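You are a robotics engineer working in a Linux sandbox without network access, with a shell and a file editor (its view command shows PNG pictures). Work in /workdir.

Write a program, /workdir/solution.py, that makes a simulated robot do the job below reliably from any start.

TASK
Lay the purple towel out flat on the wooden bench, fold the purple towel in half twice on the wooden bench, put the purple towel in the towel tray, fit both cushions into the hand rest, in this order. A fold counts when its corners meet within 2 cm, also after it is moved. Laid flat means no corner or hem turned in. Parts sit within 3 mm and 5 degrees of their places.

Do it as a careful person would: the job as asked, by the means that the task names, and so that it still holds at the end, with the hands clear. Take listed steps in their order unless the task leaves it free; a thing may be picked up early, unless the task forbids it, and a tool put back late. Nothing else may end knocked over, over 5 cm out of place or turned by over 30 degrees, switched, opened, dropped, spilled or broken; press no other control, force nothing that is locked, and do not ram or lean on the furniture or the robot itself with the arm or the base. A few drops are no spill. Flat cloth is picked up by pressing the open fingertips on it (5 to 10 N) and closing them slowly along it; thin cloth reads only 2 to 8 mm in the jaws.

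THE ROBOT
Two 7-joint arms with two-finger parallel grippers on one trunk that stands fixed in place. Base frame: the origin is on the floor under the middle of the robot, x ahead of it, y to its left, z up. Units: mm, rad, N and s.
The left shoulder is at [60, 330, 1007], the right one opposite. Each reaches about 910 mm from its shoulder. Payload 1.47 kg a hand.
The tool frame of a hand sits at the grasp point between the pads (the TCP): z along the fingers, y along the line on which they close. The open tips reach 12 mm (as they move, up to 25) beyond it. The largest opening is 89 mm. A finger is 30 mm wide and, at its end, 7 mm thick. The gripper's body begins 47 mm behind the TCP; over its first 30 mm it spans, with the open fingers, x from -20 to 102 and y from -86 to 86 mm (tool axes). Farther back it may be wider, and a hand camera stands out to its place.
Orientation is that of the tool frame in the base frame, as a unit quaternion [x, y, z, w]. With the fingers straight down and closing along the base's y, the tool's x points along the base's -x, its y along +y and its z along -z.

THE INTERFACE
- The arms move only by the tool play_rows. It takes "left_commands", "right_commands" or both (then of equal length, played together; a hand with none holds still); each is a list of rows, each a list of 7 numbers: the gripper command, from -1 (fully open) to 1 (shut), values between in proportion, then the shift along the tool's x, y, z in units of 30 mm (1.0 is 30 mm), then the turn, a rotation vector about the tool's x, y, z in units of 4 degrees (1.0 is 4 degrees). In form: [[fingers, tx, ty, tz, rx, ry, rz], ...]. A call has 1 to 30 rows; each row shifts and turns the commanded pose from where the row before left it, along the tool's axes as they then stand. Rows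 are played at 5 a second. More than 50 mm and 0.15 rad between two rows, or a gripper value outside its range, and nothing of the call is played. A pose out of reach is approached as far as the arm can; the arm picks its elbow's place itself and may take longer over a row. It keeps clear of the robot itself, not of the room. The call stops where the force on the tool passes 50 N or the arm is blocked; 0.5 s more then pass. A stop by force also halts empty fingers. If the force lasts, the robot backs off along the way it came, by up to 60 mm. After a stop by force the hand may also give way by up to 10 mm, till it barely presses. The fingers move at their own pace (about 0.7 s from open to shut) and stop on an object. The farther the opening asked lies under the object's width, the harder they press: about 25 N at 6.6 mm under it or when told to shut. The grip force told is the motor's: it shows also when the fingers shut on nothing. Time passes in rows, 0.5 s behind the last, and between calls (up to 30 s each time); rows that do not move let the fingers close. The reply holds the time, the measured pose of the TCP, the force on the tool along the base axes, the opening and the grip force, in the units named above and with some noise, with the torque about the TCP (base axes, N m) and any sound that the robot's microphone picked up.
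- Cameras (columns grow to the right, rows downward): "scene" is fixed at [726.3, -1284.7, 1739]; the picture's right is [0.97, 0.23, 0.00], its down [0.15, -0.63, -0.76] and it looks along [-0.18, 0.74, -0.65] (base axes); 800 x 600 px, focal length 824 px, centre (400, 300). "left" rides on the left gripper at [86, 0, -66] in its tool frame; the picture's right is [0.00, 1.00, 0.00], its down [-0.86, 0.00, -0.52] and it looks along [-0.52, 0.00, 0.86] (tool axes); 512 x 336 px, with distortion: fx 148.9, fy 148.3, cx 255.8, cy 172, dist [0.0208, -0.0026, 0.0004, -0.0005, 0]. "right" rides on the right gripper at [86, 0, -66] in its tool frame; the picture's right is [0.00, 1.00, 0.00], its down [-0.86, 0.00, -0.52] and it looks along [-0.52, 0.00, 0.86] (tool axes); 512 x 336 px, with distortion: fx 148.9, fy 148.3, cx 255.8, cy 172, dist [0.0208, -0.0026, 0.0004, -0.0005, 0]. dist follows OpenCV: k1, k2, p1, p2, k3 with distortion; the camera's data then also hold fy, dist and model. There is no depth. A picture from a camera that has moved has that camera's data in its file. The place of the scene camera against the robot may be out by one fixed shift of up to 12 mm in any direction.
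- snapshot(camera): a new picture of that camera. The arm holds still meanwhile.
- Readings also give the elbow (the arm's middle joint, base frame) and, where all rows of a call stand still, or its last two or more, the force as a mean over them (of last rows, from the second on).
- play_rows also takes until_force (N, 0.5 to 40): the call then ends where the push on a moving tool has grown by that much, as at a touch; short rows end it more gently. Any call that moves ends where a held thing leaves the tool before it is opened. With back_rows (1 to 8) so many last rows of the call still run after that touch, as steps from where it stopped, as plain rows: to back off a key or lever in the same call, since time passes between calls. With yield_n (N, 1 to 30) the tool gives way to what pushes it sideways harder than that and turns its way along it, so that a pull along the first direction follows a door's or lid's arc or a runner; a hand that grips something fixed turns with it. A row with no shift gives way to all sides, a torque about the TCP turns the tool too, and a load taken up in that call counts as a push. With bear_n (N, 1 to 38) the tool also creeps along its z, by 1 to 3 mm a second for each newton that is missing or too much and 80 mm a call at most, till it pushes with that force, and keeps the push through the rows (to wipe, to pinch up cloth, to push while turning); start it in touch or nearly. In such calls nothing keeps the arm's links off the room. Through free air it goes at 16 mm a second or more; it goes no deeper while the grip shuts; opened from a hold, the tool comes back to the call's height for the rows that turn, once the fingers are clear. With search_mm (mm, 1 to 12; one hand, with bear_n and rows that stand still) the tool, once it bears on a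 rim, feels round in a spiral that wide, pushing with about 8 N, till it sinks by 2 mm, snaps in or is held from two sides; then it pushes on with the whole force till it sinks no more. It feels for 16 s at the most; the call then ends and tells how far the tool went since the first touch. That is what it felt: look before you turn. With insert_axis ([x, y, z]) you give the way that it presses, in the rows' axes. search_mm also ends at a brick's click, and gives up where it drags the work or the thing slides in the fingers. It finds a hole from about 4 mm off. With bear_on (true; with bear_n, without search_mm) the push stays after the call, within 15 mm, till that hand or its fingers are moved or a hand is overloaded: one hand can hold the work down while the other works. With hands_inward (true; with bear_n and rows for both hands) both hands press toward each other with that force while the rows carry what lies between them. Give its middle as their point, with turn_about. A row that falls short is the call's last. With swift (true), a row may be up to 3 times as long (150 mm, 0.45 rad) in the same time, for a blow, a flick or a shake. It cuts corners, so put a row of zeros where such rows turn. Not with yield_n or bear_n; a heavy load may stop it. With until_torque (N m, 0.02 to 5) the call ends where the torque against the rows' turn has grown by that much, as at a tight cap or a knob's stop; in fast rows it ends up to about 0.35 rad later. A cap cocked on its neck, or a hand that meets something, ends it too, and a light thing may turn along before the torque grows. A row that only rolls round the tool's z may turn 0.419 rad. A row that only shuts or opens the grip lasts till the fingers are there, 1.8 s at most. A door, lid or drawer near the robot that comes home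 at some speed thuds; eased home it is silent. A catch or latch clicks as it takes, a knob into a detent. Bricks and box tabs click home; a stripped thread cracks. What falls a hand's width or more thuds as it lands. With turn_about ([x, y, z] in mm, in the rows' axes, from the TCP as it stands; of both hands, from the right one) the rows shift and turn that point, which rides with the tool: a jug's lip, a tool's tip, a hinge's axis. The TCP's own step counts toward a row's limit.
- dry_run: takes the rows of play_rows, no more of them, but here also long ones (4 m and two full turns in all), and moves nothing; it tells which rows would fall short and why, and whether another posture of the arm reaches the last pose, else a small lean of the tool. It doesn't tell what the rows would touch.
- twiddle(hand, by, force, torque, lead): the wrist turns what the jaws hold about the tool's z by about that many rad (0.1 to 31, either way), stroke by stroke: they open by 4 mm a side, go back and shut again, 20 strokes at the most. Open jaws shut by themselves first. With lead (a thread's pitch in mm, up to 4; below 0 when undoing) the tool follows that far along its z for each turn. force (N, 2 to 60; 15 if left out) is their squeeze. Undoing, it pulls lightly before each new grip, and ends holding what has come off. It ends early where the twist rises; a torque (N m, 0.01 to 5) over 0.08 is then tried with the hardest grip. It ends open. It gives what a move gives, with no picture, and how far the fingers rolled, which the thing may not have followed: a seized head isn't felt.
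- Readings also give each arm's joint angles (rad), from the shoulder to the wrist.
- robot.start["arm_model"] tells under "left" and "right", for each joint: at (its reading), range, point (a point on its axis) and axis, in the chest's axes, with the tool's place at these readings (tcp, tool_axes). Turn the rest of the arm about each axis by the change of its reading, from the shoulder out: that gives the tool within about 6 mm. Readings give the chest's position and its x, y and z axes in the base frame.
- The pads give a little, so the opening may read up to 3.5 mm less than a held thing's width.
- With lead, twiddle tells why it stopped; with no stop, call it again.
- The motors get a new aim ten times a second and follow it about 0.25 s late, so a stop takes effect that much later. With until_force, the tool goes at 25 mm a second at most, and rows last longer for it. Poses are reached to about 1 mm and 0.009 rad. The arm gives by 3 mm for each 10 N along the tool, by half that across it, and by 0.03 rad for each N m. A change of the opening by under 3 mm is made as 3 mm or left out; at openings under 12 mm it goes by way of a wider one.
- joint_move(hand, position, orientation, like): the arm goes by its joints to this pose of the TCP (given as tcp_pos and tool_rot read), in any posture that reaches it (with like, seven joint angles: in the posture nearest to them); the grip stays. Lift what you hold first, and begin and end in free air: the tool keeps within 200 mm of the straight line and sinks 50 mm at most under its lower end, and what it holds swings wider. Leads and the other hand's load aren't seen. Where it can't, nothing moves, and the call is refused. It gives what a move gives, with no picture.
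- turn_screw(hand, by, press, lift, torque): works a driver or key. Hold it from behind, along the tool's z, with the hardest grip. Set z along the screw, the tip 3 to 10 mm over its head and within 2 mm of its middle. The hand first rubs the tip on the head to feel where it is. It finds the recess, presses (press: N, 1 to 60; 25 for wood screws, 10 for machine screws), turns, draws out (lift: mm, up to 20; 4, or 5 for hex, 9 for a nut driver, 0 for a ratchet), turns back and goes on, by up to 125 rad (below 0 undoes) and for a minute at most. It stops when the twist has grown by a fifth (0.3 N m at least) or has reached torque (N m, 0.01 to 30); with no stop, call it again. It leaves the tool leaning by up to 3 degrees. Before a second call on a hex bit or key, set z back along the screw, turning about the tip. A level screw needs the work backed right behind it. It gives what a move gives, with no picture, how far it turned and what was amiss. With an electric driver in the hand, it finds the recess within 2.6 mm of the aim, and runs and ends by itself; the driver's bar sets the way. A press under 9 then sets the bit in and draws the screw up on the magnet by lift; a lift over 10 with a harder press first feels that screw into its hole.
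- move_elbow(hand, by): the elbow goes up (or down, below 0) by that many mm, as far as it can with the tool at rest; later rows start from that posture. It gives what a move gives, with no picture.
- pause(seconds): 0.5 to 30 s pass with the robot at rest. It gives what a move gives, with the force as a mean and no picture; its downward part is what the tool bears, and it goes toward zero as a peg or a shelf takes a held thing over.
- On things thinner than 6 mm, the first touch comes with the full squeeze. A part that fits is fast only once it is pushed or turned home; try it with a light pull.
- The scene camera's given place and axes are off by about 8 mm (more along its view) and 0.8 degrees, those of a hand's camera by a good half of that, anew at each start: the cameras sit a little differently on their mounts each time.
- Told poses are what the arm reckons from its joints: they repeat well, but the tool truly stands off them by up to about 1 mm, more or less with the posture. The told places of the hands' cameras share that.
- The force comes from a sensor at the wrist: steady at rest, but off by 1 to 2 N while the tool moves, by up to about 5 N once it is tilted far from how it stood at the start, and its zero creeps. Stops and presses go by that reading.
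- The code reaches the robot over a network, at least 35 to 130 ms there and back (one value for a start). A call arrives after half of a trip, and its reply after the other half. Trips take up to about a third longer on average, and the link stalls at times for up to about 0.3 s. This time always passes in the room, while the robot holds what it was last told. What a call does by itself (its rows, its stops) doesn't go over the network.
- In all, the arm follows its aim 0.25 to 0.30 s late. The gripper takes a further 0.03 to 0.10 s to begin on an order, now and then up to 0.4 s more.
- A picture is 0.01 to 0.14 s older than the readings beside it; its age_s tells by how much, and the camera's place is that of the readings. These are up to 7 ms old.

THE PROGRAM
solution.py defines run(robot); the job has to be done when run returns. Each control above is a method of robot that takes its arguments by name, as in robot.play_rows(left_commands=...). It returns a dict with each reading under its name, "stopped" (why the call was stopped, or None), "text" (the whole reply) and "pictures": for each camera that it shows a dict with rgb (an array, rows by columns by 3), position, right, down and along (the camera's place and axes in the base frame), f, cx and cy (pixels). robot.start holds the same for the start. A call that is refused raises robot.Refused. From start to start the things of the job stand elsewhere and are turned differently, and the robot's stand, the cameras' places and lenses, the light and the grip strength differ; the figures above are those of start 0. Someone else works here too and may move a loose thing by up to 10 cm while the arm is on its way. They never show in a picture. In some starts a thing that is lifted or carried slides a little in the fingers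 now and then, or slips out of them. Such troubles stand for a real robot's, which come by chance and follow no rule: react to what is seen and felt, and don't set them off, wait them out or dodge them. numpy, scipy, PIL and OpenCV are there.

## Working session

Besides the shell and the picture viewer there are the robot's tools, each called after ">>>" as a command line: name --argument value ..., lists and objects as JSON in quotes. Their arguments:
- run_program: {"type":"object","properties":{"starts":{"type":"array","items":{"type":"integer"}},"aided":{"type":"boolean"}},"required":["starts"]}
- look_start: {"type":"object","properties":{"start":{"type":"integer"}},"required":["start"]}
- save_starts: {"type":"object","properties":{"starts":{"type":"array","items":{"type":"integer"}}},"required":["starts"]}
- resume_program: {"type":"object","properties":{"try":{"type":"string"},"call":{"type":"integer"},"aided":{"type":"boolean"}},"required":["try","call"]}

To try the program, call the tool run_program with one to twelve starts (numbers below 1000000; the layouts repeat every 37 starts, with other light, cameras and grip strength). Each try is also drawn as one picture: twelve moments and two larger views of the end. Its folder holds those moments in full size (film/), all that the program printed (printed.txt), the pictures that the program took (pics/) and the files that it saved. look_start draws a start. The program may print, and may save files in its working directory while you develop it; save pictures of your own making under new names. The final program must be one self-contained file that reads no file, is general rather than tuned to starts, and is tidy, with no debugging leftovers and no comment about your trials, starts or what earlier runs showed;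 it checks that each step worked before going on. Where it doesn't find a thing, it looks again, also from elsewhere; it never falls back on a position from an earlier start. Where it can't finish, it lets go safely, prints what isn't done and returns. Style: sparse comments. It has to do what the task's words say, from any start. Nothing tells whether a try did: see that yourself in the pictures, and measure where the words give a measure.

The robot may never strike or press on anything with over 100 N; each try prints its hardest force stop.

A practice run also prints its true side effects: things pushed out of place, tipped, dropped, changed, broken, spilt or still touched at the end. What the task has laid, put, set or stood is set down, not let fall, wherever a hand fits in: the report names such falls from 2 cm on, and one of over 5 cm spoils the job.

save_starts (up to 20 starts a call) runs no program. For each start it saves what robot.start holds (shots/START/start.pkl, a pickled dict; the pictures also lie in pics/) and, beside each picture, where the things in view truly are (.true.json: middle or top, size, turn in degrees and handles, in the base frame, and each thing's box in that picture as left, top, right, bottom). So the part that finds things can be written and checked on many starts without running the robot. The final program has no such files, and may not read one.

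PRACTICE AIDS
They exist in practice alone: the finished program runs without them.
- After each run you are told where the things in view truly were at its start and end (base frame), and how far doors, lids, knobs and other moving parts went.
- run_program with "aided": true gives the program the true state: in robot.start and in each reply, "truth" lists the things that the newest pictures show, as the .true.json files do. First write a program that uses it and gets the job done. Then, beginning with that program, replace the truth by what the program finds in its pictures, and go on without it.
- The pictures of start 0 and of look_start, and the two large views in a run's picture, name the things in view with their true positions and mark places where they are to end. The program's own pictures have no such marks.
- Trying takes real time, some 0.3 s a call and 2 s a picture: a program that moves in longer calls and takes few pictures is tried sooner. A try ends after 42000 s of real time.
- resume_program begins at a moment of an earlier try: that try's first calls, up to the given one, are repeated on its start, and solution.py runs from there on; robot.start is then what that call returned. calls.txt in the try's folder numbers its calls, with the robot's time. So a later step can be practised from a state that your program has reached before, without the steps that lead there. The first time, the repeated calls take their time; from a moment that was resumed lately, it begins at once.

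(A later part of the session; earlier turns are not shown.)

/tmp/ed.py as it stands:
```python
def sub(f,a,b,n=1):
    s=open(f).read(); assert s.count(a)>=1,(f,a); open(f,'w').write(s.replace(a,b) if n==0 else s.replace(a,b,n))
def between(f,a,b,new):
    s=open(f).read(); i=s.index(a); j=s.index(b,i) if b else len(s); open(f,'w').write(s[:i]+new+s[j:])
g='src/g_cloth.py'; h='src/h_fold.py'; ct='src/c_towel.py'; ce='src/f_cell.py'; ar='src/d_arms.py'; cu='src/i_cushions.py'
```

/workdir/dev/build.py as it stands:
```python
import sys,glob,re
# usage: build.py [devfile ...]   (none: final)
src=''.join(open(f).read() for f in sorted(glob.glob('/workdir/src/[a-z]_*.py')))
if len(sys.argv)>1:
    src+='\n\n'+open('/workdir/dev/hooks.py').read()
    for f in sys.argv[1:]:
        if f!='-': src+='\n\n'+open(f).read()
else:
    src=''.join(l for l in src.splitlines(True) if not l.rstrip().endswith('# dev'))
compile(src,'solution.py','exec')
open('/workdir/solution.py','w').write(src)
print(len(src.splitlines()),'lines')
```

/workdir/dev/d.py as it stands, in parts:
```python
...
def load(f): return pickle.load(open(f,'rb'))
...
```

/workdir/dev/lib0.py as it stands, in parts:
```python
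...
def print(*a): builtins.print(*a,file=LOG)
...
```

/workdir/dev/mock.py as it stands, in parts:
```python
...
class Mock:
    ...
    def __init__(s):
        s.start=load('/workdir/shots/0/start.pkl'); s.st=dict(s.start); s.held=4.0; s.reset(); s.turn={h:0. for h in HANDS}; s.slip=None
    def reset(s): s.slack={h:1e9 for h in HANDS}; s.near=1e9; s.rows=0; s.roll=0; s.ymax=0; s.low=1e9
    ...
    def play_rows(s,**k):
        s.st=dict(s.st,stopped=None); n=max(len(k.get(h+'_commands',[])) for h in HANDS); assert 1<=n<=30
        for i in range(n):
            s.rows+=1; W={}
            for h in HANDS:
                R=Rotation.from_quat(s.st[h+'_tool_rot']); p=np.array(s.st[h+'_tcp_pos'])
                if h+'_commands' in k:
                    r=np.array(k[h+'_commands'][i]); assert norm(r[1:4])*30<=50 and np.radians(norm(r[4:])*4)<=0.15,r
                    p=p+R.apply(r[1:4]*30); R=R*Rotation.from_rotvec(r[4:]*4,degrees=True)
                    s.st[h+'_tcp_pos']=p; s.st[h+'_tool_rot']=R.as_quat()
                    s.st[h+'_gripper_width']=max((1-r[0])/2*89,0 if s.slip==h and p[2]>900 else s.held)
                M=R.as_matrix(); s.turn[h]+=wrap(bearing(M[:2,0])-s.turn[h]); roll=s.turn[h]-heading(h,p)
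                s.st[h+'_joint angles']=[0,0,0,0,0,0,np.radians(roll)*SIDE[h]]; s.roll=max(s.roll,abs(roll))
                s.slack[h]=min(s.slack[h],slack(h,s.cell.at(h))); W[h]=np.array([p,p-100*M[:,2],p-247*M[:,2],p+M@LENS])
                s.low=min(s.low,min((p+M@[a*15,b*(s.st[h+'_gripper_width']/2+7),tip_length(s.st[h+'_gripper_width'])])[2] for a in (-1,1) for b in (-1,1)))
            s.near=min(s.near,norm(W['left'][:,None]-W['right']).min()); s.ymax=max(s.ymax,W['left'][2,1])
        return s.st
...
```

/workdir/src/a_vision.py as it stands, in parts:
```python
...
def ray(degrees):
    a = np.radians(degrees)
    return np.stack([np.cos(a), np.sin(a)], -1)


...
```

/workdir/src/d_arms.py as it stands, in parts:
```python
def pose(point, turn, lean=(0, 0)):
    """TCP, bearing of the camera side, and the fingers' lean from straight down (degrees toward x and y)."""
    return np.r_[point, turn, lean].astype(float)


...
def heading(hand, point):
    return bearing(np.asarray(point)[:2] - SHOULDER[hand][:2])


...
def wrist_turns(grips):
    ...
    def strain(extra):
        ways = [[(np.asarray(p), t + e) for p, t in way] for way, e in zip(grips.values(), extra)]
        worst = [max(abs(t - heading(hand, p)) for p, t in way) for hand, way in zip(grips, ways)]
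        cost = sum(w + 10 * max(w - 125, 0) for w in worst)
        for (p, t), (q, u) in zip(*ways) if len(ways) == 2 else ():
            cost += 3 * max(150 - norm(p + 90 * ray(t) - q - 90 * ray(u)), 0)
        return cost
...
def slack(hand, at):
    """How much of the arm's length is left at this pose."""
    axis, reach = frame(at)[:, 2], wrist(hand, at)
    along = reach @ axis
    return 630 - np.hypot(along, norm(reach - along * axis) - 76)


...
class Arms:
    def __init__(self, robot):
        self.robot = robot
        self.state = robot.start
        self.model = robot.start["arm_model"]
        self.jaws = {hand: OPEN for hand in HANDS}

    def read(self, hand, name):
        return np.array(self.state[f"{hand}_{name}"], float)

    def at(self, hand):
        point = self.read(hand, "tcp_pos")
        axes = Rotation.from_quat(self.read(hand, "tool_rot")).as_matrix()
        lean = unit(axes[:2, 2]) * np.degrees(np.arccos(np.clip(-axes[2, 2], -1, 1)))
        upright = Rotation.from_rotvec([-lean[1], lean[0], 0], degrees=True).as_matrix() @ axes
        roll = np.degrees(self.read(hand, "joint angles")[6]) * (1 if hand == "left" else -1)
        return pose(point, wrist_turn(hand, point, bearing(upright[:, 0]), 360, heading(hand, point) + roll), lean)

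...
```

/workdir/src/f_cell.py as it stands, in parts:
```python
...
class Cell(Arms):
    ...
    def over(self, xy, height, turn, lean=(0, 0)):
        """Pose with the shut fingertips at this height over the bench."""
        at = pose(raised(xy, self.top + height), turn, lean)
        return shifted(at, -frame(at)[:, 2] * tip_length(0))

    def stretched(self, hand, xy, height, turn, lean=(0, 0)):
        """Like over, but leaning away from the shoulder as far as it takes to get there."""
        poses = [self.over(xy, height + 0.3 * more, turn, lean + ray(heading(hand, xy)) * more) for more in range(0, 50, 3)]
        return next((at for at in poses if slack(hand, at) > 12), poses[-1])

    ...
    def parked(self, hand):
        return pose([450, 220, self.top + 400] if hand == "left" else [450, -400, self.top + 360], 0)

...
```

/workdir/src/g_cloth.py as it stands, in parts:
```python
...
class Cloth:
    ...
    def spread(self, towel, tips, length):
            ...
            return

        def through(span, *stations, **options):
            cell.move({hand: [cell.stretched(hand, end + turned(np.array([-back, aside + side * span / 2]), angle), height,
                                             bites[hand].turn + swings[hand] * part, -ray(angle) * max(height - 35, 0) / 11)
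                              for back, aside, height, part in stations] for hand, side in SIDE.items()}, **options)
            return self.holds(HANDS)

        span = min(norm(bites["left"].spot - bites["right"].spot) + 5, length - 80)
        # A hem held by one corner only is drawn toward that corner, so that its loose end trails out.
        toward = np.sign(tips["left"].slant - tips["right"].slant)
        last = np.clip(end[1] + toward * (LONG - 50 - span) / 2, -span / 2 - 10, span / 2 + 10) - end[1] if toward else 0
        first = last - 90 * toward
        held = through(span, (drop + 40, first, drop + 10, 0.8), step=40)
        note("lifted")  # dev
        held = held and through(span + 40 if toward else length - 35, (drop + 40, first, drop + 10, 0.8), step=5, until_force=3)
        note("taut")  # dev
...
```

```bash
cd /workdir && python3 - <<'E'
exec(open('/tmp/ed.py').read())
sub(ce,'return pose([450, 220, self.top + 400] if hand == "left" else [450, -400, self.top + 360], 0)','return pose([450, 290, self.top + 420], 0, (0, 20)) if hand == "left" else pose([450, -450, self.top + 380], 0)')
sub(g,'+ 5, length - 80)','+ 5, length - 65)')
sub('dev/mock.py','s.slack[h]=min(s.slack[h],slack(h,s.cell.at(h)));','s.slack[h]=min(s.slack[h],slack(h,s.cell.at(h))); slack(h,s.cell.at(h))<5 and print(h,s.cell.at(h));')
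import pickle
print(pickle.load(open('shots/0/start.pkl','rb'))['arm_model']['left']['range'])
E
python3 dev/mock.py runs/020_start25/v02.pkl runs/020_start9/v05.pkl runs/020_start25/v11.pkl | head -24
```

```text
[[-3.05433, 3.05433], [-2.02458, 2.05949], [-3.05433, 3.05433], [-0.05236, 3.15905], [-3.05433, 3.05433], [-1.65806, 3.10669], [-3.05433, 3.05433]]
right [ 806.  -50.  787. -115.   22.    9.]
right [ 806.  -50.  787. -115.   22.    9.]
right [ 806.  -50.  787. -115.   22.    9.]
right [ 806.  -50.  787. -115.   22.    9.]
right [ 806.  -50.  787. -115.   22.    9.]
020_start25/v02.pkl 0 None [280.0] slack [31, 2] near 175 rows 79 roll 136 ymax 236 low 750
right [805. -15. 788.  65.  25.  11.]
right [805. -15. 788.  65.  25.  11.]
right [805. -15. 788.  65.  25.  11.]
right [805. -15. 788.  65.  25.  11.]
right [805. -15. 788.  65.  25.  11.]
020_start25/v02.pkl 110 None [280.0] slack [36, 0] near 95 rows 78 roll 54 ymax 272 low 750
020_start25/v02.pkl 0 left [280.0] slack [83, 16] near 175 rows 81 roll 159 ymax 205 low 749
020_start25/v02.pkl 0 right [280.0] slack [23, 16] near 175 rows 98 roll 132 ymax 240 low 749
020_start9/v05.pkl 0 None [] slack [17, 140] near 199 rows 90 roll 139 ymax 240 low 749
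020_start9/v05.pkl 110 None [] slack [28, 140] near 308 rows 87 roll 139 ymax 240 low 749
020_start9/v05.pkl 0 left [] slack [28, 140] near 332 rows 59 roll 139 ymax 213 low 751
020_start9/v05.pkl 0 right [] slack [17, 140] near 199 rows 90 roll 139 ymax 240 low 749
020_start25/v11.pkl 0 None [] slack [117, 54] near 182 rows 70 roll 157 ymax 205 low 749
020_start25/v11.pkl 110 None [] slack [117, 54] near 182 rows 69 roll 141 ymax 205 low 749
020_start25/v11.pkl 0 left [] slack [117, 54] near 182 rows 70 roll 157 ymax 205 low 749
020_start25/v11.pkl 0 right [] slack [117, 38] near 165 rows 43 roll 72 ymax 205 low 751
fold1 slack [45, 45] near 363 rows 52 roll 112 ymax 182 low 751
fold2 slack [66, 140] near 248 rows 52 roll 112 ymax 191 low 756
```

```bash
cd /workdir && python3 - <<'E'
exec(open('/tmp/ed.py').read())
sub(ce,'''        poses = [self.over(xy, height + 0.3 * more, turn, lean + ray(heading(hand, xy)) * more) for more in range(0, 50, 3)]
''','''        way = heading(hand, xy)
        turn = np.clip(turn, way - 160, way + 160)
        poses = [self.over(xy, height + 0.3 * more, turn, lean + ray(way) * more) for more in range(0, 50, 3)]
''')
sub(ar,'''        worst = [max(abs(t - heading(hand, p)) for p, t in way) for hand, way in zip(grips, ways)]
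        cost = sum(w + 10 * max(w - 125, 0) for w in worst)
''','''        rolls = [[abs(t - heading(hand, p)) for p, t in way] for hand, way in zip(grips, ways)]
        cost = sum(max(roll) + 10 * max(max(roll) - 125, 0) + 100 * max(roll[0] - 160, 0) for roll in rolls)
''')
E
python3 dev/mock.py runs/020_start30/v04.pkl | grep -v "^right" | head -4; python3 dev/build.py dev/e10.py
```

```text
020_start30/v04.pkl 0 None [280.0] slack [28, 2] near 115 rows 90 roll 160 ymax 261 low 750
020_start30/v04.pkl 110 None [280.0] slack [35, 0] near 115 rows 91 roll 160 ymax 272 low 750
020_start30/v04.pkl 0 left [280.0] slack [83, 26] near 115 rows 103 roll 158 ymax 261 low 749
020_start30/v04.pkl 0 right [280.0] slack [35, 26] near 115 rows 103 roll 163 ymax 261 low 749
1390 lines
```

>>> run_program --starts '[4,30,9,16,33,12,20,25,1,7,18,22]' --aided true

```text
start 4: the program ran to its end; ended at 294 s after 138 calls; force stops 0; side effects: none; picture: runs/021_start4/film.png
truly, at the start (base frame, mm): purple towel middle [471.0, 96.0, 762.0], its own corners [[378.0, 136.0, 743.0], [474.0, 37.0, 743.0], [587.0, 61.0, 743.0], [430.0, 242.0, 744.0]], 29% lying open; wooden bench top [680.0, -195.0, 740.0], turned 90.0 degrees; mani tray top [464.0, -558.0, 744.0], turned -90.0 degrees; hand rest middle [750.0, -472.0, 769.0], turned -101.0 degrees; cushion middle [645.0, -480.0, 756.0], turned -90.0 degrees; cushion middle [643.0, -588.0, 756.0], turned -89.0 degrees; towel tray middle [464.0, -558.0, 751.0], turned -90.0 degrees
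truly, at the end (base frame, mm): purple towel middle [493.0, -65.0, 753.0], its own corners [[442.0, -136.0, 749.0], [424.0, -155.0, 765.0], [424.0, -164.0, 747.0], [426.0, -147.0, 746.0]], 27% lying open; wooden bench top [680.0, -195.0, 740.0], turned 90.0 degrees; mani tray top [464.0, -558.0, 744.0], turned -90.0 degrees; hand rest middle [750.0, -472.0, 769.0], turned -101.0 degrees; cushion middle [645.0, -480.0, 756.0], turned -90.0 degrees; cushion middle [643.0, -588.0, 756.0], turned -89.0 degrees; towel tray middle [464.0, -558.0, 751.0], turned -90.0 degrees

start 30: the program ran to its end; ended at 279 s after 126 calls; force stops 0; side effects: none; picture: runs/021_start30/film.png
truly, at the start (base frame, mm): purple towel middle [411.0, 406.0, 762.0], its own corners [[328.0, 467.0, 743.0], [403.0, 351.0, 743.0], [521.0, 369.0, 745.0], [405.0, 560.0, 744.0]], 29% lying open; wooden bench top [630.0, 5.0, 740.0], turned 90.0 degrees; mani tray top [398.0, -371.0, 744.0], turned -93.0 degrees; hand rest middle [704.0, -290.0, 769.0], turned 78.0 degrees; cushion middle [588.0, -241.0, 756.0], turned -91.0 degrees; cushion middle [588.0, -423.0, 756.0], turned -89.0 degrees; towel tray middle [398.0, -371.0, 751.0], turned -93.0 degrees
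truly, at the end (base frame, mm): purple towel middle [502.0, 46.0, 746.0], its own corners [[413.0, 232.0, 754.0], [465.0, -156.0, 755.0], [469.0, -160.0, 744.0], [420.0, 235.0, 743.0]], 52% lying open; wooden bench top [630.0, 5.0, 740.0], turned 90.0 degrees; mani tray top [398.0, -371.0, 744.0], turned -93.0 degrees; hand rest middle [704.0, -290.0, 769.0], turned 78.0 degrees; cushion middle [588.0, -241.0, 756.0], turned -91.0 degrees; cushion middle [588.0, -423.0, 756.0], turned -89.0 degrees; towel tray middle [398.0, -371.0, 751.0], turned -93.0 degrees

start 9: the program ran to its end; ended at 278 s after 131 calls; force stops 0; side effects: none; picture: runs/021_start9/film.png
truly, at the start (base frame, mm): purple towel middle [481.0, 165.0, 761.0], its own corners [[418.0, 242.0, 743.0], [457.0, 109.0, 743.0], [576.0, 89.0, 743.0], [512.0, 314.0, 744.0]], 29% lying open; wooden bench top [730.0, -145.0, 740.0], turned 90.0 degrees; mani tray top [487.0, -515.0, 744.0], turned -93.0 degrees; hand rest middle [835.0, -424.0, 769.0], turned -178.0 degrees; cushion middle [689.0, -468.0, 756.0], turned -87.0 degrees; cushion middle [698.0, -580.0, 756.0], turned 22.0 degrees; towel tray middle [487.0, -515.0, 751.0], turned -93.0 degrees
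truly, at the end (base frame, mm): purple towel middle [484.0, -12.0, 750.0], its own corners [[378.0, -117.0, 743.0], [536.0, 98.0, 743.0], [420.0, 181.0, 743.0], [379.0, -143.0, 750.0]], 50% lying open; wooden bench top [730.0, -145.0, 740.0], turned 90.0 degrees; mani tray top [487.0, -515.0, 744.0], turned -93.0 degrees; hand rest middle [835.0, -424.0, 769.0], turned -178.0 degrees; cushion middle [689.0, -468.0, 756.0], turned -87.0 degrees; cushion middle [698.0, -580.0, 756.0], turned 22.0 degrees; towel tray middle [487.0, -515.0, 751.0], turned -93.0 degrees

start 16: the program ran to its end; ended at 285 s after 144 calls; force stops 0; side effects: none; picture: runs/021_start16/film.png
truly, at the start (base frame, mm): purple towel middle [400.0, 134.0, 762.0], its own corners [[333.0, 208.0, 743.0], [382.0, 80.0, 743.0], [503.0, 82.0, 743.0], [409.0, 282.0, 743.0]], 28% lying open; wooden bench top [630.0, -195.0, 740.0], turned 90.0 degrees; mani tray top [402.0, -545.0, 744.0], turned -86.0 degrees; hand rest middle [733.0, -640.0, 769.0], turned 99.0 degrees; cushion middle [608.0, -466.0, 756.0], turned 1.0 degrees; cushion middle [614.0, -581.0, 756.0], turned -93.0 degrees; towel tray middle [402.0, -545.0, 751.0], turned -86.0 degrees
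truly, at the end (base frame, mm): purple towel middle [394.0, -552.0, 763.0], its own corners [[301.0, -501.0, 747.0], [338.0, -499.0, 747.0], [329.0, -509.0, 747.0], [306.0, -493.0, 777.0]], 22% lying open; wooden bench top [630.0, -195.0, 740.0], turned 90.0 degrees; mani tray top [408.0, -545.0, 744.0], turned -86.0 degrees; hand rest middle [733.0, -640.0, 769.0], turned 99.0 degrees; cushion middle [608.0, -466.0, 756.0], turned 1.0 degrees; cushion middle [614.0, -581.0, 756.0], turned -93.0 degrees; towel tray middle [408.0, -545.0, 751.0], turned -86.0 degrees

start 33: the program ran to its end; ended at 292 s after 147 calls; force stops 0; side effects: none; picture: runs/021_start33/film.png
truly, at the start (base frame, mm): purple towel middle [500.0, 375.0, 762.0], its own corners [[429.0, 444.0, 743.0], [489.0, 320.0, 743.0], [604.0, 308.0, 743.0], [468.0, 460.0, 748.0]], 26% lying open; wooden bench top [730.0, 5.0, 740.0], turned 90.0 degrees; mani tray top [506.0, -354.0, 744.0], turned -92.0 degrees; hand rest middle [838.0, -376.0, 769.0], turned 74.0 degrees; cushion middle [725.0, -272.0, 756.0], turned -95.0 degrees; cushion middle [719.0, -387.0, 756.0], turned -82.0 degrees; towel tray middle [506.0, -354.0, 751.0], turned -92.0 degrees
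truly, at the end (base frame, mm): purple towel middle [502.0, 6.0, 750.0], its own corners [[371.0, -123.0, 743.0], [500.0, 204.0, 753.0], [505.0, 177.0, 743.0], [388.0, -83.0, 748.0]], 45% lying open; wooden bench top [730.0, 5.0, 740.0], turned 90.0 degrees; mani tray top [506.0, -354.0, 744.0], turned -92.0 degrees; hand rest middle [838.0, -376.0, 769.0], turned 74.0 degrees; cushion middle [725.0, -272.0, 756.0], turned -95.0 degrees; cushion middle [719.0, -387.0, 756.0], turned -82.0 degrees; towel tray middle [506.0, -354.0, 751.0], turned -92.0 degrees

start 12: the program ran to its end; ended at 288 s after 135 calls; force stops 0; side effects: none; picture: runs/021_start12/film.png
truly, at the start (base frame, mm): purple towel middle [409.0, 280.0, 763.0], its own corners [[319.0, 326.0, 743.0], [415.0, 227.0, 743.0], [528.0, 258.0, 743.0], [356.0, 355.0, 748.0]], 25% lying open; wooden bench top [630.0, -45.0, 740.0], turned 90.0 degrees; mani tray top [398.0, -410.0, 744.0], turned -96.0 degrees; hand rest middle [728.0, -335.0, 769.0], turned -54.0 degrees; cushion middle [595.0, -330.0, 756.0], turned -90.0 degrees; cushion middle [603.0, -497.0, 756.0], turned -94.0 degrees; towel tray middle [398.0, -410.0, 751.0], turned -96.0 degrees
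truly, at the end (base frame, mm): purple towel middle [485.0, -37.0, 755.0], its own corners [[431.0, -133.0, 749.0], [434.0, -131.0, 743.0], [424.0, -96.0, 743.0], [422.0, -116.0, 782.0]], 25% lying open; wooden bench top [630.0, -45.0, 740.0], turned 90.0 degrees; mani tray top [398.0, -410.0, 744.0], turned -96.0 degrees; hand rest middle [728.0, -335.0, 769.0], turned -54.0 degrees; cushion middle [595.0, -330.0, 756.0], turned -90.0 degrees; cushion middle [603.0, -497.0, 756.0], turned -94.0 degrees; towel tray middle [398.0, -410.0, 751.0], turned -96.0 degrees

start 20: the program ran to its end; ended at 258 s after 141 calls; force stops 0; side effects: none; picture: runs/021_start20/film.png
truly, at the start (base frame, mm): purple towel middle [448.0, 138.0, 762.0], its own corners [[400.0, 226.0, 743.0], [420.0, 87.0, 743.0], [536.0, 58.0, 748.0], [446.0, 228.0, 752.0]], 25% lying open; wooden bench top [680.0, -195.0, 740.0], turned 90.0 degrees; mani tray top [449.0, -532.0, 744.0], turned -94.0 degrees; hand rest middle [791.0, -572.0, 769.0], turned -56.0 degrees; cushion middle [638.0, -462.0, 756.0], turned -91.0 degrees; cushion middle [649.0, -565.0, 756.0], turned -100.0 degrees; towel tray middle [449.0, -532.0, 751.0], turned -94.0 degrees
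truly, at the end (base frame, mm): purple towel middle [442.0, -538.0, 758.0], its own corners [[547.0, -601.0, 749.0], [549.0, -585.0, 748.0], [453.0, -627.0, 750.0], [531.0, -609.0, 755.0]], 26% lying open; wooden bench top [680.0, -195.0, 740.0], turned 90.0 degrees; mani tray top [454.0, -534.0, 744.0], turned -93.0 degrees; hand rest middle [791.0, -572.0, 769.0], turned -56.0 degrees; cushion middle [638.0, -462.0, 756.0], turned -91.0 degrees; cushion middle [649.0, -565.0, 756.0], turned -100.0 degrees; towel tray middle [454.0, -534.0, 751.0], turned -93.0 degrees

start 25: the program ran to its end; ended at 289 s after 145 calls; force stops 0; side effects: none; picture: runs/021_start25/film.png
truly, at the start (base frame, mm): purple towel middle [521.0, 302.0, 762.0], its own corners [[451.0, 373.0, 743.0], [503.0, 247.0, 743.0], [623.0, 245.0, 749.0], [531.0, 454.0, 744.0]], 29% lying open; wooden bench top [680.0, -95.0, 740.0], turned 90.0 degrees; mani tray top [459.0, -466.0, 744.0], turned -91.0 degrees; hand rest middle [780.0, -383.0, 769.0], turned 72.0 degrees; cushion middle [663.0, -371.0, 756.0], turned -92.0 degrees; cushion middle [650.0, -528.0, 756.0], turned -69.0 degrees; towel tray middle [459.0, -466.0, 751.0], turned -91.0 degrees
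truly, at the end (base frame, mm): purple towel middle [460.0, -479.0, 757.0], its own corners [[569.0, -515.0, 754.0], [553.0, -516.0, 749.0], [542.0, -523.0, 752.0], [559.0, -525.0, 779.0]], 26% lying open; wooden bench top [680.0, -95.0, 740.0], turned 90.0 degrees; mani tray top [467.0, -467.0, 744.0], turned -90.0 degrees; hand rest middle [780.0, -383.0, 769.0], turned 72.0 degrees; cushion middle [663.0, -371.0, 756.0], turned -92.0 degrees; cushion middle [650.0, -528.0, 756.0], turned -69.0 degrees; towel tray middle [467.0, -467.0, 751.0], turned -90.0 degrees

start 1: the program ran to its end; ended at 286 s after 117 calls; force stops 0; side effects: none; picture: runs/021_start1/film.png
truly, at the start (base frame, mm): purple towel middle [413.0, 267.0, 762.0], its own corners [[329.0, 320.0, 743.0], [416.0, 212.0, 743.0], [530.0, 240.0, 745.0], [360.0, 344.0, 752.0]], 25% lying open; wooden bench top [680.0, -95.0, 740.0], turned 90.0 degrees; mani tray top [450.0, -440.0, 744.0], turned -90.0 degrees; hand rest middle [736.0, -410.0, 769.0], turned -88.0 degrees; cushion middle [633.0, -411.0, 756.0], turned -85.0 degrees; cushion middle [645.0, -542.0, 756.0], turned 93.0 degrees; towel tray middle [450.0, -440.0, 751.0], turned -90.0 degrees
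truly, at the end (base frame, mm): purple towel middle [490.0, -8.0, 759.0], its own corners [[475.0, -161.0, 758.0], [544.0, -52.0, 744.0], [417.0, 40.0, 746.0], [445.0, -5.0, 795.0]], 26% lying open; wooden bench top [680.0, -95.0, 740.0], turned 90.0 degrees; mani tray top [450.0, -440.0, 744.0], turned -90.0 degrees; hand rest middle [736.0, -410.0, 769.0], turned -88.0 degrees; cushion middle [633.0, -411.0, 756.0], turned -85.0 degrees; cushion middle [645.0, -542.0, 756.0], turned 93.0 degrees; towel tray middle [450.0, -440.0, 751.0], turned -90.0 degrees

start 7: the program ran to its end; ended at 276 s after 129 calls; force stops 0; side effects: none; picture: runs/021_start7/film.png
truly, at the start (base frame, mm): purple towel middle [423.0, 315.0, 762.0], its own corners [[350.0, 386.0, 743.0], [408.0, 260.0, 743.0], [524.0, 248.0, 743.0], [435.0, 466.0, 744.0]], 29% lying open; wooden bench top [680.0, -45.0, 740.0], turned 90.0 degrees; mani tray top [450.0, -390.0, 744.0], turned -90.0 degrees; hand rest middle [794.0, -465.0, 769.0], turned -100.0 degrees; cushion middle [648.0, -340.0, 756.0], turned -101.0 degrees; cushion middle [658.0, -460.0, 756.0], turned -90.0 degrees; towel tray middle [450.0, -390.0, 751.0], turned -90.0 degrees
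truly, at the end (base frame, mm): purple towel middle [479.0, -69.0, 754.0], its own corners [[423.0, -157.0, 763.0], [445.0, -159.0, 743.0], [426.0, -160.0, 749.0], [426.0, -174.0, 761.0]], 26% lying open; wooden bench top [680.0, -45.0, 740.0], turned 90.0 degrees; mani tray top [450.0, -390.0, 744.0], turned -90.0 degrees; hand rest middle [794.0, -465.0, 769.0], turned -100.0 degrees; cushion middle [648.0, -340.0, 756.0], turned -101.0 degrees; cushion middle [658.0, -460.0, 756.0], turned -90.0 degrees; towel tray middle [450.0, -390.0, 751.0], turned -90.0 degrees

start 18: the program ran to its end; ended at 287 s after 136 calls; force stops 0; side effects: none; picture: runs/021_start18/film.png
truly, at the start (base frame, mm): purple towel middle [543.0, 135.0, 762.0], its own corners [[498.0, 225.0, 743.0], [513.0, 85.0, 743.0], [622.0, 41.0, 743.0], [543.0, 226.0, 753.0]], 26% lying open; wooden bench top [730.0, -145.0, 740.0], turned 90.0 degrees; mani tray top [489.0, -534.0, 744.0], turned -94.0 degrees; hand rest middle [847.0, -435.0, 769.0], turned 49.0 degrees; cushion middle [678.0, -428.0, 756.0], turned -90.0 degrees; cushion middle [683.0, -534.0, 756.0], turned -89.0 degrees
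truly, at the end (base frame, mm): purple towel middle [598.0, 24.0, 743.0], its own corners [[366.0, 95.0, 743.0], [739.0, 209.0, 743.0], [830.0, -43.0, 743.0], [457.0, -167.0, 743.0]], 100% lying open; wooden bench top [730.0, -145.0, 740.0], turned 90.0 degrees; mani tray top [489.0, -534.0, 744.0], turned -94.0 degrees; hand rest middle [847.0, -435.0, 769.0], turned 49.0 degrees; cushion middle [678.0, -428.0, 756.0], turned -90.0 degrees; cushion middle [683.0, -534.0, 756.0], turned -89.0 degrees; towel tray middle [489.0, -534.0, 751.0], turned -94.0 degrees

start 22: the program ran to its end; ended at 269 s after 133 calls; force stops 0; side effects: none; picture: runs/021_start22/film.png
truly, at the start (base frame, mm): purple towel middle [434.0, 335.0, 762.0], its own corners [[378.0, 419.0, 743.0], [409.0, 282.0, 743.0], [523.0, 251.0, 743.0], [425.0, 423.0, 752.0]], 26% lying open; wooden bench top [630.0, 5.0, 740.0], turned 90.0 degrees; mani tray top [400.0, -340.0, 744.0], turned -90.0 degrees; hand rest middle [695.0, -340.0, 769.0], turned -90.0 degrees; cushion middle [586.0, -256.0, 756.0], turned 76.0 degrees; cushion middle [592.0, -364.0, 756.0], turned 72.0 degrees
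truly, at the end (base frame, mm): purple towel middle [474.0, -72.0, 758.0], its own corners [[418.0, 14.0, 743.0], [457.0, 41.0, 745.0], [522.0, 33.0, 743.0], [462.0, 16.0, 752.0]], 29% lying open; wooden bench top [630.0, 5.0, 740.0], turned 90.0 degrees; mani tray top [400.0, -340.0, 744.0], turned -90.0 degrees; hand rest middle [695.0, -340.0, 769.0], turned -90.0 degrees; cushion middle [586.0, -256.0, 756.0], turned 76.0 degrees; cushion middle [592.0, -364.0, 756.0], turned 72.0 degrees; towel tray middle [400.0, -340.0, 751.0], turned -90.0 degrees
```

```bash
cd /workdir && python3 dev/sm.py 021 | grep -v '^$' | cut -c1-200 && python3 dev/views.py 12 165 runs/021_start{4,30,9,16,33,12,20,25,1,7,18,22}
```

```text
== 021_start1
place {}
[10] v01 0.27 dragL sh(6.5/19)
[21] v02 0.58 spreadS sh(1.5/10,4.0/28)
[31] v03 0.58 dragL^ sh(4.0/28)
[43] v04 0.73 spread sh(3.2/12,4.4/28) swivel right 177 ![55] ['right hand out of reach, approached as far as the arm can: row 1 (row 1: the arm is stretched; short
[58] v05 0.85 spreadF sh(2.5/4,4.8/4) ![63] ['stopped in row 4 (left hand): the held thing left the tool; the commanded pose is now the measured o
[74] v06 0.32 dragL^ sh(5.1/7)
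[87] v07 0.69 spread sh(3.2/8,4.4/28)
[101] v08 0.76 [342 304 261 279] 15.7 0.77 spreadF sh(2.1/8,5.1/28) ![107] ['stopped in row 4 (left hand): the held thing left the tool; the commanded pose is now the measured 
[117] v09 0.26
STOWED time
 [117] end t=286.2 wall=2378
== 021_start4
place {}
[11] v01 0.30 dragL sh(6.4/8)
[22] v02 0.42 spread sh(5.2/6,5.2/18) ![32] ['right hand out of reach, approached as far as the arm can: row 4 (row 4: the arm is stretched; short swivel right 165 ![34] ['right hand out of reach, app
[36] v03 0.85 spreadF sh(3.6/9,6.0/22) swivel right 178 ![49] ['right hand out of reach, approached as far as the arm can: row 1 (row 1: the arm is stretched; short
[52] v04 0.64 dragL^ sh(4.0/28)
[63] v05 0.61 spreadF sh(4.4/28,4.4/29)
[78] v06 0.83 spreadF sh(3.2/10,3.6/6)
[91] v07 1.00 open 1.00 z[3, 3, 10, 9] [404 282 399 275] 7.0 1.01 sh(4.0/28,3.6/28)
[105] v08 0.51 pairs [10, -5, -4] [2, 4, -10] [397 141 410 141] 5.3 1.04 sh(10.8/24)
[120] v09 0.26 spread 18 rel [[0, 0], [-5, 0], [-8, -14], [-10, 4]] z[3, 32, 16, 8] [208 134 198 143] 5.0 0.99
V {'depth': 66, 'inner': 8, 'aside': 0, 'end': [1, 2]}
 sh(16.4/27) ha(14.4/22) ab(14.4/21)
[138] v10 0.26 spread 33 rel [[16, 11], [-2, -8], [-2, -17], [0, 0]] z[9, 25, 7, 6]
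STOWED time
 [138] end t=293.5 wall=2399
== 021_start7
place {'last': 13}
[10] v01 0.29 dragL sh(7.3/22)
[22] v02 0.57 spreadS sh(4.0/5,4.0/28) ![31] ['stopped in row 19 (left hand): the held thing left the tool; the commanded pose is now the measured 
[41] v03 0.38 spreadF sh(0.0/23,2.9/28)
[51] v04 0.38 dragL^ sh(4.4/5)
[64] v05 0.50 spread sh(4.4/28,4.0/8)
[78] v06 1.01 open 1.00 z[3, 9, 3, 7] [402 274 396 278] 5.4 1.02 sh(4.4/28,4.0/28)
[93] v07 0.50 pairs [-5, 2, -18] [1, 1, -7] [398 126 404 138] 7.2 1.01 sh(12.3/26)
[111] v08 0.26 spread 18 rel [[-13, 3], [0, 0], [-8, 3], [-12, -13]] z[23, 4, 9, 20] [213 139 192 143] 6.2 0.98
V {'depth': 54, 'inner': 6, 'aside': 25, 'end': [1, 2]}
 sh(11.2/28) ha(9.9/25) ab(9.9/25)
[129] v09 0.26 spread 24 rel [[-22, 2], [0, 0], [-19, -1], [-19, -15]] z[23, 3, 9, 21]
STOWED time
 [129] end t=275.4 wall=2336
== 021_start9
place {'bite': 45}
[10] v01 0.29 dragL sh(7.1/6)
[21] v02 0.55 spreadS sh(4.1/10,4.1/28) swivel right 146 swivel right 174
[38] v03 0.96 open 1.00 z[4, 11, 3, 3] [278 343 285 399] 14.3 0.97 spreadF sh(5.2/6,4.1/8)
[52] v04 1.01 open 1.00 z[9, 3, 4, 9] [401 278 399 278] 4.9 1.02 sh(4.3/28,4.8/28)
[66] v05 0.51 pairs [-5, -1, 5] [1, -1, 11] [405 141 409 140. ] 3.4 1.04 sh(11.6/27)
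[81] v06 0.26 spread 17 rel [[-3, -9], [-1, -1], [0, 0], [1, 8]] z[18, 11, 4, 29] [208 138 194 141] 4.8 0.98
V {'depth': 66, 'inner': 12, 'aside': 25, 'end': [1, 2]}
 sh(14.8/28) ha(13.6/27) ab(13.6/26)
[100] v07 0.25 spread 18 rel [[-1, -18], [-1, -10], [0, 0], [2, -5]] z[9, 6, 3, 28] [205 137 193 142. ] 4.2 0.96
V {'depth': 54, 'inner': 6, 'aside': 25, 'end': [1, 2]}
 sh(13.2/28) ha(10.8/25) ab(10.8/25)
[118] v08 0.24 pairs [1, -14, -17] [18, -139, -5] [190 127 194 142. ] 6.1 0.92 [190 127 194 142. ] 6.1 0.5
[120] v09 0.26 pairs [1, -14, -17] [18, -139, -5] [199 133 200 147] 6.5 0.27 dragL^ sh(4.1/4)
[131] v10 0.51
STOWED time
 [131] end t=277.6 wall=2304
== 021_start12
place {'last': 13}
[9] v01 0.27 dragL sh(7.2/14)
[21] v02 0.57 spreadS sh(5.6/3,4.4/21) ![32] ['right hand out of reach, approached as far as the arm can: row 5 (row 5: the arm is stretched; short swivel right 179 swivel right 174
[39] v03 0.96 open 1.00 z[11, 11, 3, 3] [278 334 283 398] 14.6 0.97 spreadF sh(4.0/6,3.6/6)
[54] v04 0.92 open 0.91 z[6, 5, 3, 3] [413 264 393. 254] 6.9 0.94 spread sh(5.2/3,3.6/21)
[67] v05 1.01 open 1.00 z[10, 3, 3, 4] [403 280 403 277] 5.9 1.02 sh(4.8/21,3.6/21)
[82] v06 0.50 pairs [-10, -9, 12] [6, 11, 13] [394. 133 408 143] 5.6 1.02 sh(13.2/21)
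[98] v07 0.25 spread 21 rel [[5, -10], [5, 6], [0, 0], [11, 10]] z[15, 10, 3, 32] [209. 139 191 141] 4.9 0.95
V {'depth': 66, 'inner': 12, 'aside': 0, 'end': [0, 3]}
 sh(18.4/20) ha(15.6/21) ab(15.6/21)
[117] v08 0.25 spread 30 rel [[0, -4], [0, 0], [-4, 26], [-8, 14]] z[8, 3, 3, 40] [193 146. 189 143] 7.0 0.94
V {'depth': 66, 'inner': 8, 'aside': 0, 'end': [1, 2]}
 sh(18.4/21) ha(16.4/16) ab(16.4/17)
[135] v09 0.25 spread 38 rel [[-3, -2], [0, 0], [-10, 35], [-12, 15]] z[9, 3, 3, 42]
STOWED time
 [135] end t=287.4 wall=2604
== 021_start16
place {'bite': 45, 'last': 13}
[10] v01 0.29 dragL sh(6.8/12)
[23] v02 0.57 spreadS sh(4.8/5,4.8/14) swivel right 171 swivel right 66.
[40] v03 0.97 open 1.00 z[8, 10, 3, 3] [278. 346 283 398. ] 15.4 0.98 spreadF sh(4.4/24,4.0/8)
[57] v04 1.01 open 1.00 z[10, 6, 3, 5] [403 278 401 276] 3.8 1.02 sh(4.8/24,3.6/24)
[72] v05 0.51 pairs [-4, -4, 7] [4, -2, 13] [400 138 410 140] 4.7 1.04 sh(12.8/22)
[88] v06 0.25 spread 15 rel [[2, -8], [3, -3], [0, 0], [7, 6]] z[17, 11, 3, 28] [206 136. 193 142] 4.9 0.96
V {'depth': 54, 'inner': 6, 'aside': 25, 'end': [1, 2]}
 sh(17.2/24) ha(14.4/24) ab(14.4/24)
[107] v07 0.25 spread 23 rel [[0, -7], [0, 0], [-1, 16], [5, -1]] z[6, 4, 7, 24] [194 134 193 142] 4.2 0.94
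V {'depth': 72, 'inner': 5, 'aside': 0, 'end': [1, 2]}
 sh(17.6/23) ha(16.4/20) ab(16.4/19)
[125] v08 0.24 spread 31 rel [[0, -8], [0, 0], [-7, 22], [2, 2]] z[5, 3, 3, 18] [190 135 191 143] 5.4 0.93
V {'depth': 66, 'inner': 12, 'aside': 0, 'end': [0, 3]}
 sh(15.2/24) ha(13.6/22) ab(12.8/21)
[144] v09 0.37 spread 37 rel [[0, 0], [37, 2], [28, -8], [5, 8]] z[7, 7, 7, 37]
STOWED time
 [144] end t=285.2 wall=2623
== 021_start18
place {'bite': 45}
[12] v01 0.27 dragL sh(4.3/17)
[23] v02 0.48 spread sh(4.3/27,4.3/28) ![33] ['right hand out of reach, approached as far as the arm can: row 3 (row 3: the arm is stretched; short ![34] ['right hand out of reach, approached as far a
[36] v03 0.88 spreadF sh(4.0/7,3.6/8)
[49] v04 1.01 open 1.00 z[12, 3, 3, 15] [403 282 400 276. ] 3.8 1.03 sh(4.3/28,4.0/8)
[63] v05 0.51 pairs [-2, 7, 8] [3, 4, 8] [406 140 410 137] 5.3 1.04 sh(4.3/28)
[79] v06 0.25 spread 35 rel [[10, -1], [4, 5], [0, 0], [17, 31]] z[18, 11, 3, 22] [214 134 199. 141] 5.5 0.96
V {'depth': 72, 'inner': 5, 'aside': 0, 'end': [1, 2]}
 sh(36.4/23) ![87] ['stopped in row 5 (right hand): the held thing left the tool; the commanded pose is now the measured 
[92] v07 0.24 spread 35 rel [[8, -11], [2, -5], [0, 0], [15, 23]] z[14, 10, 3, 24] [216 128 192 143] 5.9 0.93 [216 128 192 143] 5.9 0.5
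[94] v08 0.27 spread 35 rel [[8, -11], [2, -5], [0, 0], [15, 23]] z[14, 10, 3, 24] [225 134 202 149] 6.3 0.27 dragL^ sh(7.9/27)
[108] v09 0.31 pairs [-37, 3, -14] [-46, -11, 5] dragL^ sh(4.3/28)
[120] v10 0.50 spreadS sh(4.3/28,4.0/28) ![130] ['right hand out of reach, approached as far as the arm can: row 1 (row 1: the arm is stretched; shor swivel right 176
[136] v11 0.96 open 1.00 z[3, 3, 3, 3]
STOWED time
 [136] end t=286.7 wall=2438
== 021_start20
place {'bite': 45}
[10] v01 0.26 dragL sh(6.2/24)
[21] v02 0.53 spreadS sh(3.5/28,3.9/28) swivel right 179 swivel right 175
[38] v03 0.96 open 1.00 z[3, 13, 3, 3] [279 344 280 396] 13.9 0.97 spreadF sh(3.9/28,3.1/28)
[52] v04 1.00 open 1.00 z[8, 5, 5, 9] [401. 279 394 273] 3.5 1.01 sh(4.3/28,3.5/28)
[66] v05 0.50 pairs [0, -3, 12] [2, 7, 12] [399 138 403 138. ] 5.0 1.03 sh(11.3/27)
[81] v06 0.26 spread 19 rel [[1, -13], [1, 6], [0, 0], [4, 6]] z[13, 10, 4, 25] [210 137. 191 143] 4.7 0.98
V {'depth': 66, 'inner': 8, 'aside': 0, 'end': [1, 2]}
 sh(12.9/28) ha(11.7/25) ab(11.7/25)
[99] v07 0.25 pairs [9, -19, -18] [17, -42, 1] [204 135 196 136] 10.3 0.96
V {'depth': 60, 'inner': 8, 'aside': 0, 'end': [0, 3]}
 sh(15.6/27) ha(15.2/25) ab(14.8/25)
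[118] v08 0.26 pairs [5, -17, -5] [38, -96, 4] [204 134 197 136] 11.9 0.97
V {'depth': 66, 'inner': 12, 'aside': 25, 'end': [1, 2]}
 sh(12.9/26) ha(12.1/25) ab(12.1/24)
[136] v09 0.38 pairs [16, 8, -6] [96, 42, -2]
STOWED True
R final spread 105 rel [[-2, -16], [0, 0], [-96, -42], [-18, -24]] z [9, 8, 10, 15] at [ 520.  -605.5]
 [141] end t=258.0 wall=2360
== 021_start22
place {'bite': 45, 'last': 13}
[10] v01 0.27 dragL sh(7.9/10)
[22] v02 0.57 spreadS sh(5.3/5,5.0/21)
[36] v03 0.96 open 1.00 z[3, 13, 3, 3] [278 344 281 396] 14.2 0.97 spreadF sh(4.3/21,4.3/3)
[51] v04 1.01 open 1.00 z[12, 5, 3, 11] [403 277 401 273] 4.5 1.02 sh(5.0/14,5.0/21)
[66] v05 0.50 pairs [-9, -5, 6] [-1, -1, 9] [403 139 403 142] 3.3 1.03 sh(13.5/21)
[82] v06 0.26 spread 18 rel [[-4, -18], [-1, -2], [0, 0], [1, -4]] z[11, 9, 3, 24] [211. 136 197 145] 5.7 0.99
V {'depth': 66, 'inner': 12, 'aside': 0, 'end': [0, 3]}
 sh(16.5/21) ha(15.5/19) ab(15.5/19)
[101] v07 0.26 spread 28 rel [[5, -28], [2, -7], [0, 0], [3, -13]] z[7, 7, 3, 24] [211 135 198 142] 7.0 0.97
V {'depth': 66, 'inner': 8, 'aside': 0, 'end': [1, 2]}
 sh(15.5/21) ha(13.9/17) ab(13.9/17)
[119] v08 0.25 spread 34 rel [[0, 0], [3, 17], [25, 5], [-9, 3]] z[3, 4, 7, 28] [186 137 200 141] 5.4 0.95 [186 137 200 141] 5.4 0.51
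[121] v09 0.27 spread 34 rel [[0, 0], [3, 17], [25, 5], [-9, 3]] z[3, 4, 7, 28] [193 144 209 147] 6.6 0.28 dragL^ sh(7.3/18)
[133] v10 0.30
STOWED time
 [133] end t=268.8 wall=2392
== 021_start25
place {'bite': 45, 'last': 13}
[11] v01 0.29 dragL sh(5.3/20)
[25] v02 0.58 spreadS sh(4.8/8,4.3/27) swivel right 178
[39] v03 0.94 open 1.00 z[5, 8, 3, 3] [279 326 285 397] 12.9 0.95 spreadF sh(4.1/27,6.0/7)
[56] v04 1.01 open 1.00 z[10, 4, 3, 10] [402 279 394 276] 5.5 1.02 sh(4.3/27,4.3/27)
[71] v05 0.51 pairs [-1, 3, 8] [1, 2, 13] [401 141. 406 139] 4.9 1.04 sh(12.0/26)
[88] v06 0.26 spread 17 rel [[-4, -6], [-2, 3], [0, 0], [-4, 11]] z[19, 9, 3, 29] [205 144. 194 140] 6.1 0.98
V {'depth': 60, 'inner': 8, 'aside': 0, 'end': [0, 3]}
 sh(17.3/27) ha(15.6/24) ab(15.6/24)
[108] v07 0.25 spread 36 rel [[6, -35], [1, -12], [0, 0], [-4, -15]] z[14, 7, 3, 27] [205 139 192 141] 9.4 0.96
V {'depth': 66, 'inner': 12, 'aside': 25, 'end': [1, 2]}
 sh(13.7/27) ha(13.7/25) ab(13.2/25)
[126] v08 0.26 spread 42 rel [[3, -19], [0, 0], [1, 23], [-4, -4]] z[9, 6, 14, 33] [205 147 191 143. ] 7.0 0.99
V {'depth': 54, 'inner': 6, 'aside': 25, 'end': [1, 2]}
 sh(13.9/26) ha(13.2/25) ab(12.0/21)
[145] v09 0.37 spread 28 rel [[16, 1], [0, 0], [-11, -7], [6, -9]] z[14, 9, 12, 39]
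STOWED time
 [145] end t=289.1 wall=2574
== 021_start30
place {'last': 13}
[11] v01 0.29 dragL sh(3.2/24)
[25] v02 0.58 spreadS sh(1.3/3,4.5/24)
[36] v03 0.59 dragL^ sh(4.5/23)
[48] v04 0.52 dragL^ sh(4.8/3)
[63] v05 0.49 spread sh(0.0/19,3.5/9)
[74] v06 0.50 dragL^ sh(0.0/19)
[86] v07 0.50 dragL^ sh(5.1/15)
[98] v08 0.58 spreadF sh(4.5/5,3.5/24)
[111] v09 1.00 open 1.00 z[6, 3, 5, 3] [405 282 394. 279] 6.3 1.02 sh(4.8/24,6.1/6)
[126] v10 0.51 pairs [-7, -3, 11] [-4, 4, 11]
STOWED time
 [126] end t=278.9 wall=2186
== 021_start33
place {}
[12] v01 0.27 dragL sh(7.2/4)
[23] v02 0.50 spread sh(4.4/22,4.8/22) ![33] ['right hand out of reach, approached as far as the arm can: row 4 (row 4: the arm is stretched; short ![34] ['right hand out of reach, approached as far a
[38] v03 0.86 spreadF sh(3.6/9,4.4/22)
[51] v04 1.01 open 1.00 z[8, 5, 4, 10] [404 281 397 277] 5.0 1.03 sh(4.8/22,4.8/22)
[65] v05 0.51 pairs [5, 2, 5] [0, 1, 13] [409 142. 410 130] 5.8 1.04 sh(12.4/21)
[83] v06 0.26 spread 15 rel [[-5, -6], [-2, 1], [0, 0], [-8, 9]] z[18, 11, 4, 24] [206 148 195 140] 6.7 1.0
V {'depth': 72, 'inner': 5, 'aside': 0, 'end': [1, 2]}
 sh(16.4/19) ha(16.0/18) ab(16.0/18)
[101] v07 0.25 spread 32 rel [[-11, -30], [-5, -23], [0, 0], [-17, -21]] z[21, 12, 3, 46] [197 144 193 142] 4.7 0.96
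V {'depth': 66, 'inner': 12, 'aside': 0, 'end': [0, 3]}
 sh(15.2/22) ha(14.0/21) ab(14.0/21)
[121] v08 0.24 spread 39 rel [[0, 0], [6, 39], [19, 28], [-17, 12]] z[3, 3, 3, 29] [169 161 184. 140] 8.8 0.92 [169 161 184. 140] 8.8 0.49
[123] v09 0.26 spread 39 rel [[0, 0], [6, 39], [19, 28], [-17, 12]] z[3, 3, 3, 29] [177 169 190. 145] 9.6 0.27 dragL^ sh(7.6/14)
[135] v10 0.34 pairs [-39, 7, -11] [-31, 15, -3] dragL^ sh(4.8/22)
[147] v11 0.46
STOWED time
 [147] end t=291.7 wall=2531
```

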